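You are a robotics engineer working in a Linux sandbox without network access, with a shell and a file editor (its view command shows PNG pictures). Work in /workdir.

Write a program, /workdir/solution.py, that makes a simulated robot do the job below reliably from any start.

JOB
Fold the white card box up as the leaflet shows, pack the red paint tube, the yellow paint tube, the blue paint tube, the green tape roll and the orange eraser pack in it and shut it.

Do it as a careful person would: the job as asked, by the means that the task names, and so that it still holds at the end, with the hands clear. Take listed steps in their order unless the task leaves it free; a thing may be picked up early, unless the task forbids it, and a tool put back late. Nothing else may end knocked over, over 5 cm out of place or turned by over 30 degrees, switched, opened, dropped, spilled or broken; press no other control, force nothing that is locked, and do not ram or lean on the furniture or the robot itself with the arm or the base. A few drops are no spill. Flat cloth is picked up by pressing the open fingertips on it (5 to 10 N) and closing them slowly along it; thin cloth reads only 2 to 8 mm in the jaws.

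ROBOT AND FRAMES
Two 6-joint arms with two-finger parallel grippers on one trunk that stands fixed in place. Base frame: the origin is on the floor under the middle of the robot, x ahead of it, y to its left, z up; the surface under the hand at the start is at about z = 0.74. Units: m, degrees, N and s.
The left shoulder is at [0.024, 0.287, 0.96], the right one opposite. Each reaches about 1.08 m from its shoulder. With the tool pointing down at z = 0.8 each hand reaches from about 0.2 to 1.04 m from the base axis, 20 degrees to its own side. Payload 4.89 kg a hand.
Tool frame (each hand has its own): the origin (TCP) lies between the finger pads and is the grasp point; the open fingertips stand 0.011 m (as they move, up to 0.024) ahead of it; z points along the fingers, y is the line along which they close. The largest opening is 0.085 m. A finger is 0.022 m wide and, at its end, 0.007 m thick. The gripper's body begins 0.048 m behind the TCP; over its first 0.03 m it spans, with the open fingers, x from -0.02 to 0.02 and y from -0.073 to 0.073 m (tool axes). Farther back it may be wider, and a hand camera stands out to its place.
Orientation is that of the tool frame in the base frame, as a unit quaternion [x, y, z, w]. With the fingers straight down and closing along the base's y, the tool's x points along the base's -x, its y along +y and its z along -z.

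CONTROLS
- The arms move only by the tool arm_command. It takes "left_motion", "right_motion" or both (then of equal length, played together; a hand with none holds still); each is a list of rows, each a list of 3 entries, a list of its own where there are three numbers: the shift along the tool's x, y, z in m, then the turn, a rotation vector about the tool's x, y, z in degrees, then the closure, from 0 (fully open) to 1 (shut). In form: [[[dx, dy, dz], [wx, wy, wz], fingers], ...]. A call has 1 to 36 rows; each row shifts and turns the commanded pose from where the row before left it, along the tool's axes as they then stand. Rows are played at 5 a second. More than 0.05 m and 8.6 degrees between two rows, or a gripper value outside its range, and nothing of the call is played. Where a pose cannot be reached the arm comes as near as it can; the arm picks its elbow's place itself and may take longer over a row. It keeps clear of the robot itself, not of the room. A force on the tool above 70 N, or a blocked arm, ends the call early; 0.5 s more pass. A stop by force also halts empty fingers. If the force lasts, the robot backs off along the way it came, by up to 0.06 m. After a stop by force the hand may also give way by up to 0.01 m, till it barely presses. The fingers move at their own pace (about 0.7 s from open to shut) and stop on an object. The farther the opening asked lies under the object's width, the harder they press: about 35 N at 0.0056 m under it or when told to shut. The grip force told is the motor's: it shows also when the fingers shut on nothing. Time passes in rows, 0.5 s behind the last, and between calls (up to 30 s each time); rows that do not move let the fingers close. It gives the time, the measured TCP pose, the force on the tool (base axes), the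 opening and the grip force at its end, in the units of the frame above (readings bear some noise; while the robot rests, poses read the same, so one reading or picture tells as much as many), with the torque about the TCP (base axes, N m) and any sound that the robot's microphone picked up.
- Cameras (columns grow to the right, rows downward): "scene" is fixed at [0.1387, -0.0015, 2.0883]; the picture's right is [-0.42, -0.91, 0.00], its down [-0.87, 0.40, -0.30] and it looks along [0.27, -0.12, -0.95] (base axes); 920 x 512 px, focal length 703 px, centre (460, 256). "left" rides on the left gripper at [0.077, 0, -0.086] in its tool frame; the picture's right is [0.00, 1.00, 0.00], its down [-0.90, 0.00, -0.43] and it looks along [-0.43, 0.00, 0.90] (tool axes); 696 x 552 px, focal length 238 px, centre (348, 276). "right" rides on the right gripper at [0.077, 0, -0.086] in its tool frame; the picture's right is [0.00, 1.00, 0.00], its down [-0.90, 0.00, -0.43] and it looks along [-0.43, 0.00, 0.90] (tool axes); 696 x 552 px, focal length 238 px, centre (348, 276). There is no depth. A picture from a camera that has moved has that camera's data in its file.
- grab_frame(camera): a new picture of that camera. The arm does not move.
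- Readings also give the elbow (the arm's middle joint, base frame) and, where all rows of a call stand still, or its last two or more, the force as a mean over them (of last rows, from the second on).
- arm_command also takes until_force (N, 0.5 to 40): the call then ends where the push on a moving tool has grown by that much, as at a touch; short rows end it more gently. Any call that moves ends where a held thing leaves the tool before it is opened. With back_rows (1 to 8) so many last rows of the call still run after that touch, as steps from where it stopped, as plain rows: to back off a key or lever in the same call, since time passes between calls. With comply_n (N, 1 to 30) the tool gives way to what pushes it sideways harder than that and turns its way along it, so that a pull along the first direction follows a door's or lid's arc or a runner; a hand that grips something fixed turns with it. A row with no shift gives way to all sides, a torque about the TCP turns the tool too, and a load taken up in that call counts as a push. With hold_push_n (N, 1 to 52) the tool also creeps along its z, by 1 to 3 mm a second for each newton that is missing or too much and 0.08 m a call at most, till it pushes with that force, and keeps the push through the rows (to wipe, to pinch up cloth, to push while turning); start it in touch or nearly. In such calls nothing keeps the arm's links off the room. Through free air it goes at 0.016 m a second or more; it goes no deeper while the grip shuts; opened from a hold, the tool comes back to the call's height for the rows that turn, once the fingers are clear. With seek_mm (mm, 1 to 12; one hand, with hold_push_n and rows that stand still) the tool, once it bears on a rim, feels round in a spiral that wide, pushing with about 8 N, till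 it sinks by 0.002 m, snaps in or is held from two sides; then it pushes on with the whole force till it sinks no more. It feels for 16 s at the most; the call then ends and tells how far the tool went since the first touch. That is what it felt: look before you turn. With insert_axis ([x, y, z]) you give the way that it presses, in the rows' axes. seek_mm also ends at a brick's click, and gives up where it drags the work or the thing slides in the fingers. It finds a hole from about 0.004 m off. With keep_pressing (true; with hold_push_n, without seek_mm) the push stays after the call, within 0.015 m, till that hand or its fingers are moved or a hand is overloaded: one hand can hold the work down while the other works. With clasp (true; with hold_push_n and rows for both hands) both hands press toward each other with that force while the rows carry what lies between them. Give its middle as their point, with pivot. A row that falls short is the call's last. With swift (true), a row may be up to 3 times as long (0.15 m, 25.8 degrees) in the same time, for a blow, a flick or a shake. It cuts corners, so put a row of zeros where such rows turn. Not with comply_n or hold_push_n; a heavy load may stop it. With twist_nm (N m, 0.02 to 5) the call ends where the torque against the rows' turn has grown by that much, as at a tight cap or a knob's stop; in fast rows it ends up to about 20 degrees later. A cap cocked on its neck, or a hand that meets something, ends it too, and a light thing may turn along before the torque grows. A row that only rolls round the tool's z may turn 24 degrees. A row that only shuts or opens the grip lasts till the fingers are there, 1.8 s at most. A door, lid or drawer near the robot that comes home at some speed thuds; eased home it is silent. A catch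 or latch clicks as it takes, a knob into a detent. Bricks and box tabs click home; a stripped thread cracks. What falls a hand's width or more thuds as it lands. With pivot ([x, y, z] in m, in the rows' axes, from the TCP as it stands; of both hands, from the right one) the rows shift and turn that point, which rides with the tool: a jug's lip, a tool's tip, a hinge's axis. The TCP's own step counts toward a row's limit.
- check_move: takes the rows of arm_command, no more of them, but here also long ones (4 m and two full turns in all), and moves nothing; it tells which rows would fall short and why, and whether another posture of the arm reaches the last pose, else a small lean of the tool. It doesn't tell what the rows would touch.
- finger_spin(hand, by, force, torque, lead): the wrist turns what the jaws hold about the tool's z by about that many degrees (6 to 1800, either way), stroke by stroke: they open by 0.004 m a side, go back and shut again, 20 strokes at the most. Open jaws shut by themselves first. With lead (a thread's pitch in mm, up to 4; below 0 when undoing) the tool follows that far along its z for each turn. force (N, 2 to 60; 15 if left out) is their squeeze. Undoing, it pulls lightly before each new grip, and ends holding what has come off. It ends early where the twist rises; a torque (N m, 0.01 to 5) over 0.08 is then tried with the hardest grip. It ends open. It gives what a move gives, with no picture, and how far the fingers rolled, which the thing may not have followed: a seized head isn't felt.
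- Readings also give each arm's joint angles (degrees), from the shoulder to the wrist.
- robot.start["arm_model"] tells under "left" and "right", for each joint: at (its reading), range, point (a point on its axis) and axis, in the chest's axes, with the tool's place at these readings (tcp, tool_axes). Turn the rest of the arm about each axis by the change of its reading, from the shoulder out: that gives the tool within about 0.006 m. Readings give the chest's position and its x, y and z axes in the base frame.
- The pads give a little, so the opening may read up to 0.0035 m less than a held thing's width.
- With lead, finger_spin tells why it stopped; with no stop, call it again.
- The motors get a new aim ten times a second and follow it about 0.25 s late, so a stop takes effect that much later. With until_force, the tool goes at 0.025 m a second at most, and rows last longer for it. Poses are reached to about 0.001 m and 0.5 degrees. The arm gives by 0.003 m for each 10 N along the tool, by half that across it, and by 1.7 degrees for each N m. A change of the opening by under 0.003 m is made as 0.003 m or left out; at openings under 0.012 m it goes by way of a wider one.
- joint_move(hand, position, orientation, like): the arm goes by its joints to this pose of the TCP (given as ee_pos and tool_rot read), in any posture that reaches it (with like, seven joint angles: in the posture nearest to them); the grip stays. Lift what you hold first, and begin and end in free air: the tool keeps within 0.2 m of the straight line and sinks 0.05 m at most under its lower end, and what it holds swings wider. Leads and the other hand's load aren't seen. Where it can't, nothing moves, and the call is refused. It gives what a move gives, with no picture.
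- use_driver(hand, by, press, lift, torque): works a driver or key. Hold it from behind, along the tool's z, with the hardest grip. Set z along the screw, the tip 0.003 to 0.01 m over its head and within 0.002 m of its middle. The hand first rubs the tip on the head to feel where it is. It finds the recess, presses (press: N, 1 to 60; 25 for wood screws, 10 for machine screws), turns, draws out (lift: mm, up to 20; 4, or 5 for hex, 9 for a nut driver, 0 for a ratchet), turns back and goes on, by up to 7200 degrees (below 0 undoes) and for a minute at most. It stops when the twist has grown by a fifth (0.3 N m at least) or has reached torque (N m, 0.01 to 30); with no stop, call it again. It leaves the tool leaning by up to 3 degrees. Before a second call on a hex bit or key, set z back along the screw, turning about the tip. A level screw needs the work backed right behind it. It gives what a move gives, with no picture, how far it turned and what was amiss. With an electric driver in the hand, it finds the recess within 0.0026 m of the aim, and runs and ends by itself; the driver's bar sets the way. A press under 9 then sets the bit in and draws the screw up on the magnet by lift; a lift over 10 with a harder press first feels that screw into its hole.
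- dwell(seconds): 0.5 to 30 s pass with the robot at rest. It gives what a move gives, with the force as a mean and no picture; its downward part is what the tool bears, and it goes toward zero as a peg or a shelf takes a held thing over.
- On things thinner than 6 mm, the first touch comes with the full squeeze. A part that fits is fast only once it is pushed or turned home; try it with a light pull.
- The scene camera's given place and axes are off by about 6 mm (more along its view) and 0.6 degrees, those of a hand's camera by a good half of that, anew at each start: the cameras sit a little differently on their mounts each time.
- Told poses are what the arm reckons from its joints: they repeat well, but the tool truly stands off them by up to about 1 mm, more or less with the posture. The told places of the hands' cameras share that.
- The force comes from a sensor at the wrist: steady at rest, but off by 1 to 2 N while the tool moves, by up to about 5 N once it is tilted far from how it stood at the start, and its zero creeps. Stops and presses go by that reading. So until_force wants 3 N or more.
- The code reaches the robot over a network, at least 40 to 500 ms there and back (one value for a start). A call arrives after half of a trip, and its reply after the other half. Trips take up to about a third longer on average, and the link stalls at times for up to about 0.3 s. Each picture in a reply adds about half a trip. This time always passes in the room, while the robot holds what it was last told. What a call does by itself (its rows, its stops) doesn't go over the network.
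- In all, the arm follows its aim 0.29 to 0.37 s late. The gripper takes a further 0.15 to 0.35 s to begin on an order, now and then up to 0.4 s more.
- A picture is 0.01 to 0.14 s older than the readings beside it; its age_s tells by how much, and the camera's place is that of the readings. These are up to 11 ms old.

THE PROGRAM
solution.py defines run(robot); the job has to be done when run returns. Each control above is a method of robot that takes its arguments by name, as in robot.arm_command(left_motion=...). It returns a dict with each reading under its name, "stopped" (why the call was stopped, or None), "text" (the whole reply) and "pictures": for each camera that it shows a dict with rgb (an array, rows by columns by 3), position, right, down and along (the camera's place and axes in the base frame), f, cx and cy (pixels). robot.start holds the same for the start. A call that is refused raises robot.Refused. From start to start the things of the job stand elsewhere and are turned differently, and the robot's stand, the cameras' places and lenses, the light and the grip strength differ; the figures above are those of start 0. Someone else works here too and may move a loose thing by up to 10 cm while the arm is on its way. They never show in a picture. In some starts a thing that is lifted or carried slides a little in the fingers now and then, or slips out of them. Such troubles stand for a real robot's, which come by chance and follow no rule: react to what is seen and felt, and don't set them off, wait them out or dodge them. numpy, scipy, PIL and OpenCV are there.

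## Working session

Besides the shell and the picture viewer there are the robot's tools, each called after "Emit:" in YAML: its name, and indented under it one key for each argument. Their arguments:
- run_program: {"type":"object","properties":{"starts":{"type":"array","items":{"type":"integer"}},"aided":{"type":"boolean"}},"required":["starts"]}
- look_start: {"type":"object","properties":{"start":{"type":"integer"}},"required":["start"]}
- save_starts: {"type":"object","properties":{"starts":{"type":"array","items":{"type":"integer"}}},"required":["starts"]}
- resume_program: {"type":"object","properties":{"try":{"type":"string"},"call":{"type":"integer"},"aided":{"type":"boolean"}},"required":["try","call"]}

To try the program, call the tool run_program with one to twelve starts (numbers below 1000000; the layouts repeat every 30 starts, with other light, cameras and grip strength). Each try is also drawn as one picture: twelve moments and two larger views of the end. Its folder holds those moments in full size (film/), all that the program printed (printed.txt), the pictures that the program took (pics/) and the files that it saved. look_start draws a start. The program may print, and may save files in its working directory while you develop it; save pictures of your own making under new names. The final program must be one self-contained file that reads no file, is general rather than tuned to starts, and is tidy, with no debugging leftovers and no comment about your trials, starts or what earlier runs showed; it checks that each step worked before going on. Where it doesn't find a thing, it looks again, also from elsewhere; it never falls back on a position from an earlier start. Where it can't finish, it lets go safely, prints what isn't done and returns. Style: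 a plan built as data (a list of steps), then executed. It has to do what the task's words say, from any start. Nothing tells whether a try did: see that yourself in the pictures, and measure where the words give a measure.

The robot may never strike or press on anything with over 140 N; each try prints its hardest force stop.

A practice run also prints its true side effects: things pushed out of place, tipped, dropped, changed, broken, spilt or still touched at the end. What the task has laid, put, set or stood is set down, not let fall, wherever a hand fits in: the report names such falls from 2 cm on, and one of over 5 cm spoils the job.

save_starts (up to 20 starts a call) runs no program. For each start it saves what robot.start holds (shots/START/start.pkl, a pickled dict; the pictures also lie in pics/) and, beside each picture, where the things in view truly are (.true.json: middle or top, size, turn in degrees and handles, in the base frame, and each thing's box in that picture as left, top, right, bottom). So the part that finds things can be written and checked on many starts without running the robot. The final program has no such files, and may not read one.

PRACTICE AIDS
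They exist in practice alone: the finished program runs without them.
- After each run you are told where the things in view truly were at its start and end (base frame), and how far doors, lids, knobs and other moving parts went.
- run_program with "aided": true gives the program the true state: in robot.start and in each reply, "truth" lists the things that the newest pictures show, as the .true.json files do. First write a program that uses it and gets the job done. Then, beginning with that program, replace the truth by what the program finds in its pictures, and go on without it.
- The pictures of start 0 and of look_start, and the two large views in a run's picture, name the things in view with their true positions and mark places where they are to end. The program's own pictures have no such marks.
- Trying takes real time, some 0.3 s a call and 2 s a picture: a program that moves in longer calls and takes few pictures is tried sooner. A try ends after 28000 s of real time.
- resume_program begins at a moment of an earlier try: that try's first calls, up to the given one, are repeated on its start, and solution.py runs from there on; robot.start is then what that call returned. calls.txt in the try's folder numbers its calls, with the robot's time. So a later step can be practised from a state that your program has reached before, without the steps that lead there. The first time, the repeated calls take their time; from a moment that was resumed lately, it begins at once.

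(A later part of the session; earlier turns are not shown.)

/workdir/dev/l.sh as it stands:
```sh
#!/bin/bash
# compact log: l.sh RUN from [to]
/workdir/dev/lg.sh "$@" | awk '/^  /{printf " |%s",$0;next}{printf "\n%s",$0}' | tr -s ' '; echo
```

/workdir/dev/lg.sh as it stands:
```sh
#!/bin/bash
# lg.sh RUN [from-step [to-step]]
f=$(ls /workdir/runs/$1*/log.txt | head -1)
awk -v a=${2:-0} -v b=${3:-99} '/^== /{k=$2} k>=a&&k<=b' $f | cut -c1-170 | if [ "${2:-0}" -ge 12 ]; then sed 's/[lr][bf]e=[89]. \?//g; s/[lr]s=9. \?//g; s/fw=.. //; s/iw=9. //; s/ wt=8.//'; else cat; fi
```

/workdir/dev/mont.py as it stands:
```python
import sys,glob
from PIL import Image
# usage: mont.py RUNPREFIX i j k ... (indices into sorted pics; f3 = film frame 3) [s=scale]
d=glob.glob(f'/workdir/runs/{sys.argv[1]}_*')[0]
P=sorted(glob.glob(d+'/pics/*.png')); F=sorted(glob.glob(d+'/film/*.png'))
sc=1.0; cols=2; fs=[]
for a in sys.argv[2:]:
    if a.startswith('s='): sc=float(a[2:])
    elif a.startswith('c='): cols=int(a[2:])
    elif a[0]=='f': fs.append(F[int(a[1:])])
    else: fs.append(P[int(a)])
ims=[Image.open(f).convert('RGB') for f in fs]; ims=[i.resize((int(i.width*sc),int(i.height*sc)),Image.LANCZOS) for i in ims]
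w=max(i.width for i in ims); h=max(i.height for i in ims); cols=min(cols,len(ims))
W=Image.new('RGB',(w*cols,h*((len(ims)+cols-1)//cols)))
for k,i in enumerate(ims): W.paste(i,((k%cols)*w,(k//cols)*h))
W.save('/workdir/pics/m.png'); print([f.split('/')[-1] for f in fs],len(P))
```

Emit:
resume_program:
  try: "056_start8"
  call: 318
  aided: true

```text
start 8: the program ran to its end; ended at 922 s after 161 calls; force stops 0; side effects: kit blue broken; picture: runs/057_start8/film.png
truly, at the start (base frame, m): white card box middle [0.532, -0.016, 0.741], turned -93.0 degrees; red paint tube middle [0.536, 0.268, 0.75], turned 150.0 degrees; white card box inside top [0.533, -0.016, 0.743], turned -93.0 degrees; yellow paint tube middle [0.399, 0.303, 0.75], turned -117.0 degrees; blue paint tube middle [0.766, 0.25, 0.75], turned 175.0 degrees; green tape roll middle [0.626, -0.249, 0.749], turned -163.0 degrees; orange eraser pack middle [0.704, -0.205, 0.749], turned 163.0 degrees; brass post bar middle [0.642, 0.412, 0.778], turned -90.0 degrees; leather washer middle [0.585, 0.412, 0.758], turned 90.0 degrees; white card box right lid wing middle [0.707, -0.134, 0.741], turned to 0.0 degrees (shut 90.0, open 0.0); white card box right back ear middle [0.617, -0.14, 0.741], turned to 0.0 degrees (shut 90.0, open 0.0); leather washer middle [0.535, 0.412, 0.758], turned 90.0 degrees; fittings board middle [0.545, 0.412, 0.749], turned -90.0 degrees; white card box left back ear middle [0.629, 0.098, 0.741], turned to 0.0 degrees (shut 90.0, open 0.0); brass thumb nut middle [0.485, 0.412, 0.754], turned 90.0 degrees; white card box left side middle [0.538, 0.103, 0.741], turned to 0.0 degrees (shut 90.0, open 0.0)
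truly, at the end (base frame, m): white card box middle [0.426, 0.0, 0.741], turned -89.0 degrees; red paint tube middle [0.429, 0.067, 0.753], turned -178.0 degrees; white card box inside top [0.428, 0.0, 0.743], turned -89.0 degrees; yellow paint tube middle [0.43, 0.03, 0.753], turned -177.0 degrees; blue paint tube middle [0.425, -0.062, 0.753], turned -177.0 degrees; green tape roll middle [0.464, -0.015, 0.752], turned -144.0 degrees; orange eraser pack middle [0.403, -0.014, 0.752], turned -90.0 degrees; white card box wall top middle [0.36, -0.002, 0.786], turned to 91.2 degrees (shut 90.0, open 0.0); white card box lid middle [0.433, 0.0, 0.784], turned to 94.5 degrees (shut 90.0, open 0.0); white card box right lid wing middle [0.433, -0.09, 0.768], turned to 96.3 degrees (shut 90.0, open 0.0); white card box right side middle [0.428, -0.097, 0.764], turned to 90.3 degrees (shut 90.0, open 0.0); white card box lid flap middle [0.368, -0.002, 0.764], turned to 85.1 degrees (shut 90.0, open 0.0); white card box inner wall middle [0.364, -0.002, 0.764], turned to 87.9 degrees (shut 90.0, open 0.0); white card box front wall middle [0.357, -0.002, 0.764], turned to 89.4 degrees (shut 90.0, open 0.0); white card box right back ear middle [0.494, -0.07, 0.764], turned to 89.4 degrees (shut 90.0, open 0.0); white card box back wall middle [0.496, 0.001, 0.764], turned to 87.3 degrees (shut 90.0, open 0.0)
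truly, parts that move: white card box right lid wing turns from 90 (shut) to 0 (open) degrees: 0 at the start, 0 to 96.6 on the way, 96.3 at the end; white card box right back ear turns from 90 (shut) to 0 (open) degrees: 0 at the start, 0 to 93.8 on the way, 89.4 at the end; white card box left back ear turns from 90 (shut) to 0 (open) degrees: 0 at the start, 0 to 94.4 on the way, 89.4 at the end; white card box left side turns from 90 (shut) to 0 (open) degrees: 0 at the start, 0 to 90.7 on the way, 90.7 at the end; white card box right side turns from 90 (shut) to 0 (open) degrees: 90.4 at the start, 90.3 to 90.4 on the way, 90.3 at the end; white card box wall top turns from 90 (shut) to 0 (open) degrees: 84.3 at the start, 84.3 to 91.2 on the way, 91.2 at the end; white card box inner wall turns from 90 (shut) to 0 (open) degrees: 94.7 at the start, 87.9 to 94.7 on the way, 87.9 at the end; white card box front wall turns from 90 (shut) to 0 (open) degrees: 89.4 at the start, 89.3 to 90.6 on the way, 89.4 at the end
solution.py:1345: RuntimeWarning: Mean of empty slice.
  note("shut", seen.mean(), table[seen].mean(), colours); note_box()  #DEV
  ret = ret.dtype.type(ret / rcount)
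shut the lid: the lid has sprung open
shut the lid: the lid has sprung open
shut the lid: the lid has sprung open
shut the lid: the lid has sprung open
Not done: shut the lid; take the hands away
```

```bash
cd /workdir && dev/l.sh 057 18 22 | grep -E "==|sight|put|FAIL|!!" | sed 's/true ([^)]*) z[0-9]* tilt[0-9]*//g' | cut -c1-420; dev/l.sh 057 23;  python3 dev/mont.py 057 -1 f11 s=0.8
```

```text
== 22 check that all five things are in the box @call 318 t=614
[322] sight n61/80 eig12 bare0.00 bloat0.61 rms0.31 | true (-0.3 -1.6 0.1) bw=46 llw=96 l=15 lf=59 rlw=97 | red (444.6 66.7 182.0) 0.41  | yel (448.6 30.7 182.0) 0.17  | blu None 0.03 true | gre (478.6 -16.3 0.0) 0.72  | ora None 0.24 true | blu None 0.03 true | ora None 0.05 true | blu None 0.02 true | ora (418.6 1.7 18.0) 0.42  | blu (771.6 248.5 182.0) 0.43  | blu 120 (772.6 246.5 182.0) 0.45  | blu 58 (777.6 247.
[352] sight n63/74 eig12 bare0.00 bloat1.41 rms0.19 | true (-1.4 -2.8 0.1) bw=46 l=15 rlw=97
[354] down l tip(60.2 -0.5 6.0) e(0.2 -0.4 -0.2) F(0.1 -0.4 -0.2) w22.7 None | blu (442.7 -61.4 359.9) 0.42  | blu put (437.7 -62.4 182.0) 0.29 

== 23 shut the lid @call 358 t=675
[362] sight n80/80 eig15 bare0.00 bloat0.80 rms0.29 | true (0.0 -0.0 0.9) bw=46 llw=96 l=15 lf=59 rlw=97
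[365] sight n59/60 eig13 bare0.00 bloat0.16 rms0.32 | true (-0.6 0.1 0.9) llw=96 l=15 lf=59 rlw=97
[368] hold left l tip(-78.9 -65.2 53.6) e(0.1 2.5 10.7) F(0.1 -0.2 34.1) w0.0
[370] sight n50/60 eig10 bare0.00 bloat-0.09 rms0.31 | true (-0.6 -0.5 0.7) bw=46 iw=89 llw=96 lf=59 rlw=97 wt=90
[373] lid over r tip(0.3 -31.0 97.3) e(0.2 -0.2 -0.2) F(-0.2 1.7 0.5) w0.0 | true (-0.6 -0.5 -0.3) bw=91 iw=88 llw=96 l=64 lf=59 rlw=97 wt=91
[374] astride r tip(0.1 -40.8 92.5) e(0.0 -0.0 -0.1) F(-0.7 1.2 0.7) w50.0 | true (-0.6 -0.5 -0.3) iw=88 llw=96 l=62 lf=60 rlw=96 wt=91
[377] backstop l tip(-18.0 81.4 26.0) e(-0.2 -0.0 0.4) F(-0.2 0.5 -0.1) w0.0 | true (-0.6 -0.5 0.7) bw=91 iw=88 llw=96 l=62 lf=60 wt=91
[378] in r tip(-0.1 -29.2 60.6) e(-0.2 0.5 1.2) F(2.4 -1.8 3.2) w51.1 | true (-0.6 0.5 0.7) bw=87 iw=88 llw=96 l=78 lf=104 rlw=96 wt=91
[380] pressed r tip(-0.3 -37.8 48.9) e(-0.2 0.7 -0.0) F(0.1 1.1 0.4) w50.0 | true (-0.6 -0.5 0.7) bw=88 iw=88 l=93 lf=86 rlw=96 wt=91
[383] clear | true (-0.6 -0.5 0.7) bw=87 iw=88 llw=96 l=94 lf=86 rlw=96 wt=91
[387] shut 0.0 nan 0.00827446 | true (-0.6 -0.5 0.7) bw=87 iw=88 l=94 lf=86 rlw=96 wt=91
[387] FAILED the lid has sprung open
[392] sight n72/80 eig13 bare0.00 bloat-1.18 rms0.18 | true (2.8 2.6 0.9) bw=87 iw=88 llw=96 l=94 lf=86 wt=91
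[395] sight n56/60 eig13 bare0.00 bloat-2.83 rms0.05 | true (3.0 4.4 0.7) iw=88 llw=96 l=94 lf=86 rlw=96 wt=91
[398] hold left l tip(-79.0 -66.7 52.2) e(0.2 2.2 9.4) F(-1.1 -1.6 31.5) w0.0
[400] sight n55/60 eig11 bare0.00 bloat-2.79 rms0.05 | true (3.0 4.0 0.7) bw=87 iw=88 llw=96 l=94 lf=86 wt=91
[403] lid over r tip(0.2 -30.4 98.0) e(0.1 0.4 0.5) F(0.2 0.6 -0.2) w0.0 | true (3.0 4.0 0.7) bw=87 iw=88 llw=96 l=94 lf=86 rlw=96 wt=91
[404] astride r tip(0.3 -40.0 92.6) e(0.3 0.8 0.0) F(0.2 0.9 -0.3) w49.7 | true (3.0 4.0 0.7) iw=88 llw=96 l=94 lf=86 rlw=96 wt=91
[407] backstop l tip(-17.7 81.2 25.7) e(0.2 -0.1 -0.0) F(-0.5 1.1 -0.5) w0.0 | true (3.0 -0.0 0.7) bw=87 iw=88 llw=96 l=94 lf=86 wt=91
[408] in r tip(-0.5 -28.9 59.3) e(-0.5 0.9 0.1) F(0.3 0.3 -0.3) w49.7 | true (3.1 -1.0 0.7) bw=87 iw=88 llw=96 l=94 lf=86 wt=91
[410] pressed r tip(-0.1 -38.5 49.3) e(-0.0 0.1 0.4) F(0.3 0.5 0.0) w50.0 | true (3.1 -1.0 0.7) bw=87 iw=88 llw=96 l=94 lf=86 wt=91
[413] clear | true (3.1 -1.0 0.7) bw=87 iw=88 llw=96 l=94 lf=86 rlw=96 wt=91
[417] shut 0.0 nan 0.00639203 | true (3.1 -1.0 0.7) bw=87 iw=88 l=94 lf=86 rlw=96 wt=91
[417] FAILED the lid has sprung open
[422] sight n79/80 eig14 bare0.00 bloat-1.41 rms0.24 | true (2.6 2.0 0.3) bw=87 iw=88 llw=96 l=94 lf=86 wt=91
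[425] sight n60/60 eig13 bare0.00 bloat-2.73 rms0.04 | true (3.1 3.6 0.3) iw=88 llw=96 l=94 lf=86 rlw=96 wt=91
[428] hold left l tip(-78.7 -65.5 53.3) e(-1.1 1.7 10.5) F(-2.5 -0.6 35.1) w0.0
[430] sight n57/60 eig11 bare0.00 bloat-2.86 rms0.04 | true (2.9 3.0 0.2) bw=87 iw=88 llw=96 l=94 lf=86 wt=91
[433] lid over r tip(1.2 -30.5 97.6) e(1.1 0.1 0.1) F(0.5 1.1 -0.6) w0.0 | true (2.9 4.0 0.2) iw=88 llw=96 l=94 lf=86 rlw=96 wt=91
[434] astride r tip(0.8 -40.1 92.5) e(0.8 0.6 -0.1) F(0.5 0.6 -0.6) w50.0 | true (2.9 4.0 0.2) iw=88 llw=96 l=94 lf=86 rlw=96 wt=91
[437] backstop l tip(-17.5 80.9 26.0) e(0.3 -0.4 0.3) F(-0.6 1.7 0.4) w0.0 | true (2.9 -1.0 0.2) bw=87 iw=88 llw=96 l=94 lf=86 wt=91
[438] in r tip(0.0 -30.1 59.9) e(-0.0 -0.2 0.7) F(0.8 0.4 -0.3) w50.0 | true (2.9 -1.0 1.2) bw=87 iw=88 llw=96 l=94 lf=86 wt=91
[440] pressed r tip(-0.3 -38.6 49.5) e(-0.3 0.1 0.6) F(0.4 0.2 -0.4) w50.0 | true (2.9 -1.0 1.2) bw=87 iw=88 llw=96 l=94 lf=86 wt=91
[443] clear | true (2.9 -1.0 1.2) bw=87 iw=88 llw=96 l=94 lf=86 rlw=96 wt=91
[447] shut 0.0 nan 0.0036733781 | true (2.9 -1.0 1.2) bw=87 iw=88 l=94 lf=86 rlw=96 wt=91
[447] FAILED the lid has sprung open
[452] sight n79/80 eig14 bare0.00 bloat-1.32 rms0.25 | true (2.4 2.4 0.9) bw=87 iw=88 llw=96 l=94 lf=86 wt=91
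[455] sight n59/61 eig13 bare0.00 bloat-2.78 rms0.05 | true (2.9 3.8 1.0) iw=88 llw=96 l=94 lf=86 rlw=96 wt=91
[458] hold left l tip(-81.9 -67.1 52.2) e(-2.7 1.3 9.4) F(1.6 -2.2 38.2) w0.0
[460] sight n50/61 eig9 bare0.00 bloat-2.68 rms0.05 | true (2.6 3.7 0.1) bw=87 iw=88 llw=96 l=94 lf=86 wt=91
[463] lid over r tip(1.0 -30.9 97.1) e(0.9 -0.2 -0.4) F(0.7 0.7 -0.4) w0.0 | true (2.6 3.7 0.1) iw=88 llw=96 l=94 lf=86 rlw=96 wt=91
[464] astride r tip(1.0 -40.7 92.7) e(0.9 -0.0 0.2) F(0.2 0.9 -0.5) w49.7 | true (2.6 3.7 0.1) iw=88 llw=96 l=94 lf=86 rlw=96 wt=91
[467] backstop l tip(-19.8 80.2 23.6) e(-1.7 -1.1 -1.9) F(-0.4 1.5 0.0) w0.0 | true (2.6 -1.3 1.1) bw=87 iw=88 llw=96 l=94 lf=86 wt=91
[468] in r tip(-0.3 -29.3 58.9) e(-0.3 0.5 -0.3) F(0.7 0.0 -0.8) w49.7 | true (2.6 -1.3 1.1) bw=87 iw=88 llw=96 l=94 lf=86 wt=91
[470] pressed r tip(0.2 -38.8 48.3) e(0.2 -0.2 -0.5) F(0.6 0.3 0.4) w49.7 | true (2.6 -1.3 1.1) bw=87 iw=88 llw=96 l=94 lf=85 wt=91
[473] clear | true (2.6 -1.3 1.1) bw=87 iw=88 llw=96 l=94 lf=85 rlw=96 wt=91
[477] shut 0.0 nan 0.0040166345 | true (2.6 -1.3 1.1) bw=87 iw=88 l=94 lf=85 rlw=96 wt=91
[477] FAILED the lid has sprung open
['538_right.png', '11_922s.png'] 27
```

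View /workdir/pics/m.png

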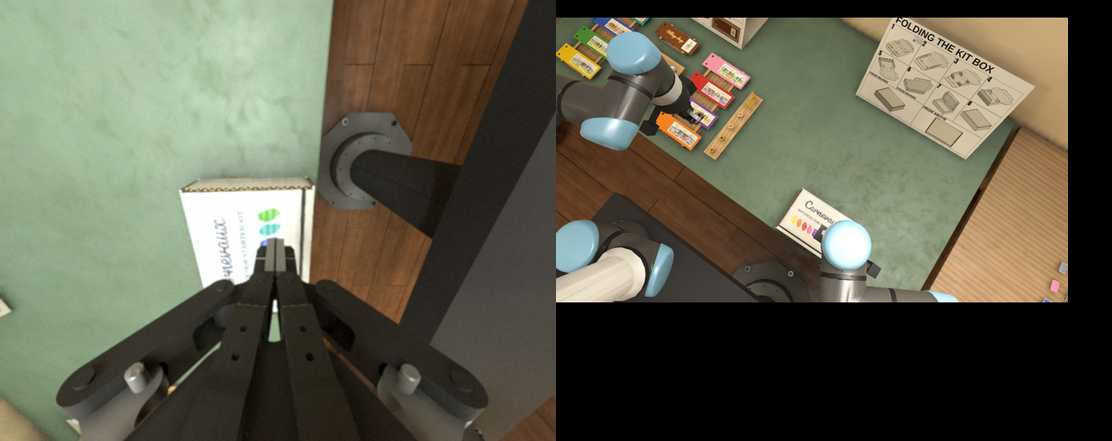

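```bash
cd /workdir; wc -l src/*.py; cat src/a_core.py
```

```text
  243 src/a_core.py
  326 src/b_sight.py
   15 src/build.py
  780 src/c_job.py
   17 src/collect.py
   54 src/d_plan.py
   59 src/z_dev.py
 1494 total
"""Folds a mailer box from its flat blank, packs five things in it and shuts it.

Lengths are in mm and angles in degrees. The box's own frame has its origin under the middle of
its floor, with x towards its right side and y towards its lid.
"""
from collections import namedtuple

import cv2
import numpy as np
from scipy.optimize import least_squares
from scipy.spatial import KDTree
from scipy.spatial.transform import Rotation

HANDS = ("left", "right")
AHEAD, LEFT, UP = np.eye(3)
SHOULDER = {"left": np.array([24.0, 287.0, 0.0]), "right": np.array([24.0, -287.0, 0.0])}
FULL_OPENING = 85.3
HALF_TIP = 11.0
FINGER = 6.7
ROLL_LIMIT = 160.0


class Setback(Exception):
    """A step did not have the effect that it should have."""


def require(condition, complaint):
    if not condition:
        raise Setback(complaint)


# ---------------------------------------------------------------------------------------- geometry

def vec(*parts):
    return np.array(parts, float)


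def unit(v):
    return np.asarray(v, float) / np.linalg.norm(v)


def sin(degrees):
    return np.sin(np.radians(degrees))


def cos(degrees):
    return np.cos(np.radians(degrees))


def wrap(degrees):
    return (degrees + 180.0) % 360.0 - 180.0


def heading(v):
    return np.degrees(np.arctan2(v[1], v[0]))


def level(degrees):
    return vec(cos(degrees), sin(degrees), 0)


def turn(axis, degrees):
    return Rotation.from_rotvec(unit(axis) * np.radians(degrees)).as_matrix()


def angle_between(a, b):
    return np.degrees(Rotation.from_matrix(a.T @ b).magnitude())


class Frame:
    """A place on the table and a turn about the vertical."""

    def __init__(self, origin, yaw):
        self.origin, self.yaw, self.R = np.asarray(origin, float), float(yaw), turn(UP, yaw)

    def at(self, x, y, z=0.0):
        return self.origin + self.along(x, y, z)

    def along(self, x, y, z=0.0):
        return self.R @ vec(x, y, z)

    def world(self, points):
        return self.origin + np.asarray(points, float) @ self.R.T

    def local(self, points):
        return (np.asarray(points, float) - self.origin) @ self.R

    def gap(self, other, reach):
        """How far a point within `reach` of the origin may differ between the two frames."""
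        return np.linalg.norm((self.origin - other.origin)[:2]) + reach * np.radians(abs(wrap(self.yaw - other.yaw)))


# -------------------------------------------------------------------------------------------- arms

Way = namedtuple("Way", "place axes opening")


def other(hand):
    return HANDS[hand == "left"]


def own_side(hand):
    return LEFT if hand == "left" else -LEFT


def aim(fingers, camera):
    """Tool axes with the fingers along one direction and the camera on the side of the other."""
    z = unit(fingers)
    x = unit(camera - z * np.dot(z, camera))
    return np.column_stack([x, np.cross(z, x), z])


def upright(camera):
    return aim(-UP, camera)


def leaning(away, lean, camera):
    return aim(-sin(lean) * away - cos(lean) * UP, camera)


def tip_length(opening):
    return 24.2 - 61.0 * (1 - np.sqrt(1 - ((opening / 2 - 5) / 61.0) ** 2))


def way(point, axes, opening=0.0, offset=(0.0, 0.0)):
    """The waypoint that puts a point of the fingertips' end plane on `point`."""
    return Way(point - axes @ vec(*offset, tip_length(opening)), axes, opening)


def touch(point, axes, toward):
    """The waypoint that puts on `point` the corner of the shut fingertips that is foremost `toward`."""
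    return way(point, axes, 0.0, np.sign(np.round(axes.T @ toward, 2))[:2] * (HALF_TIP, FINGER))


def shifted(waypoint, by):
    return waypoint._replace(place=waypoint.place + by)


def roll(hand, place, axes):
    """The last joint's angle: how far the camera stands round from facing the hand's shoulder."""
    camera = Rotation.align_vectors([-UP], [axes[:, 2]])[0].apply(axes[:, 0])
    return wrap(heading(camera) - heading(SHOULDER[hand] - place))


class Arms:
    """Both arms, driven through waypoints in the base frame."""

    def __init__(self, robot):
        self.robot, self.state, self.clicks = robot, robot.start, 0
        self.aimed = {hand: Way(*self.pose(hand), min(self.width(hand), FULL_OPENING)) for hand in HANDS}

    def pose(self, hand):
        return (1000 * np.array(self.state[hand + "_ee_pos"]),
                Rotation.from_quat(self.state[hand + "_tool_rot"]).as_matrix())

    def here(self, hand):
        return Way(*self.pose(hand), self.aimed[hand].opening)

    def tip(self, hand):
        place, axes = self.pose(hand)
        return place + axes[:, 2] * tip_length(self.width(hand))

    def width(self, hand):
        return 1000 * self.state[hand + "_width"]

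    def force(self, hand):
        return np.array(self.state[hand + "_contact_force"])

    def _take(self, reply):
        self.state = reply
        self.clicks += reply["text"].partition("heard")[2].partition("\n")[0].count("click")

    def wait(self, seconds):
        self._take(self.robot.dwell(seconds=seconds))

    def steady_force(self, hand, seconds=0.6):
        self.wait(seconds)
        return self.force(hand)

    def _rows(self, paths, speed, spin):
        now = {hand: self.aimed[hand] for hand in paths}
        rows = {hand: [] for hand in paths}
        for i in range(max(map(len, paths.values()))):
            goal = {hand: path[min(i, len(path) - 1)] for hand, path in paths.items()}
            count = max(int(np.ceil(max(5 * np.linalg.norm(goal[hand].place - now[hand].place) / speed,
                                        5 * angle_between(now[hand].axes, goal[hand].axes) / spin, 0.5)))
                        for hand in paths)
            for hand in paths:
                a, b = now[hand], goal[hand]
                twist = Rotation.from_matrix(a.axes.T @ b.axes).as_rotvec()
                rows[hand] += [Way(a.place + (b.place - a.place) * t, a.axes @ Rotation.from_rotvec(twist * t).as_matrix(),
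                                   a.opening + (b.opening - a.opening) * t) for t in np.arange(1, count + 1) / count]
            now = goal
        return rows

    def _play(self, rows, options):
        motion = {}
        for hand, ways in rows.items():
            motion[hand + "_motion"] = [
                [(a.axes.T @ (b.place - a.place) / 1000).tolist(),
                 Rotation.from_matrix(a.axes.T @ b.axes).as_rotvec(degrees=True).tolist(),
                 float(np.clip(1 - b.opening / FULL_OPENING, 0, 1))] for a, b in zip([self.aimed[hand]] + ways, ways)]
        self._take(self.robot.arm_command(**motion, **options))
        stop = self.state["stopped"] or ("out of reach" if "short by" in self.state["text"] else None)
        for hand, ways in rows.items():
            self.aimed[hand] = Way(*self.pose(hand), ways[-1].opening) if stop else ways[-1]
        return stop

    def attempt(self, paths, speed=230.0, spin=42.0, loaded=False, **options):
        """Plays a path for each hand and tells why they stopped early, if they did.

        A free hand starts from where it is; a `loaded` one from the aim that it is pushed off."""
        for hand in paths:
            if not loaded and np.linalg.norm(self.aimed[hand].place - self.pose(hand)[0]) < 2.0:
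                self.aimed[hand] = self.here(hand)
        rows = self._rows(paths, speed, spin)
        for first in range(0, max(map(len, rows.values())), 36):
            stop = self._play({hand: ways[first:first + 36] for hand, ways in rows.items()}, options)
            if stop:
                return stop
        return None

    def move(self, paths, **options):
        """Plays the paths to their end. Card that slips from between the fingers is no reason to stop."""
        stop = self.attempt(paths, **options)
        if stop and "left the tool" in stop:
            nearest = {hand: int(np.argmin([np.linalg.norm(w.place - self.pose(hand)[0]) for w in path]))
                       for hand, path in paths.items()}
            stop = self.attempt({hand: path[nearest[hand]:] for hand, path in paths.items()}, **options)
        require(not stop, f"a move was stopped: {stop}")

    def route(self, hand, goal):
        """Two waypoints to `goal` that turn the wrist the way round that it can go."""
        place, axes = self.pose(hand)
        middle = (place + goal.place) / 2
        halfway = (roll(hand, place, axes) + roll(hand, goal.place, goal.axes)) / 2
        camera = level(heading(SHOULDER[hand] - middle) + halfway)
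        return [Way(middle, aim(axes[:, 2] + goal.axes[:, 2], camera), goal.opening), goal]

    def travel(self, goals, **options):
        self.move({hand: self.route(hand, goal) for hand, goal in goals.items()}, **options)
```

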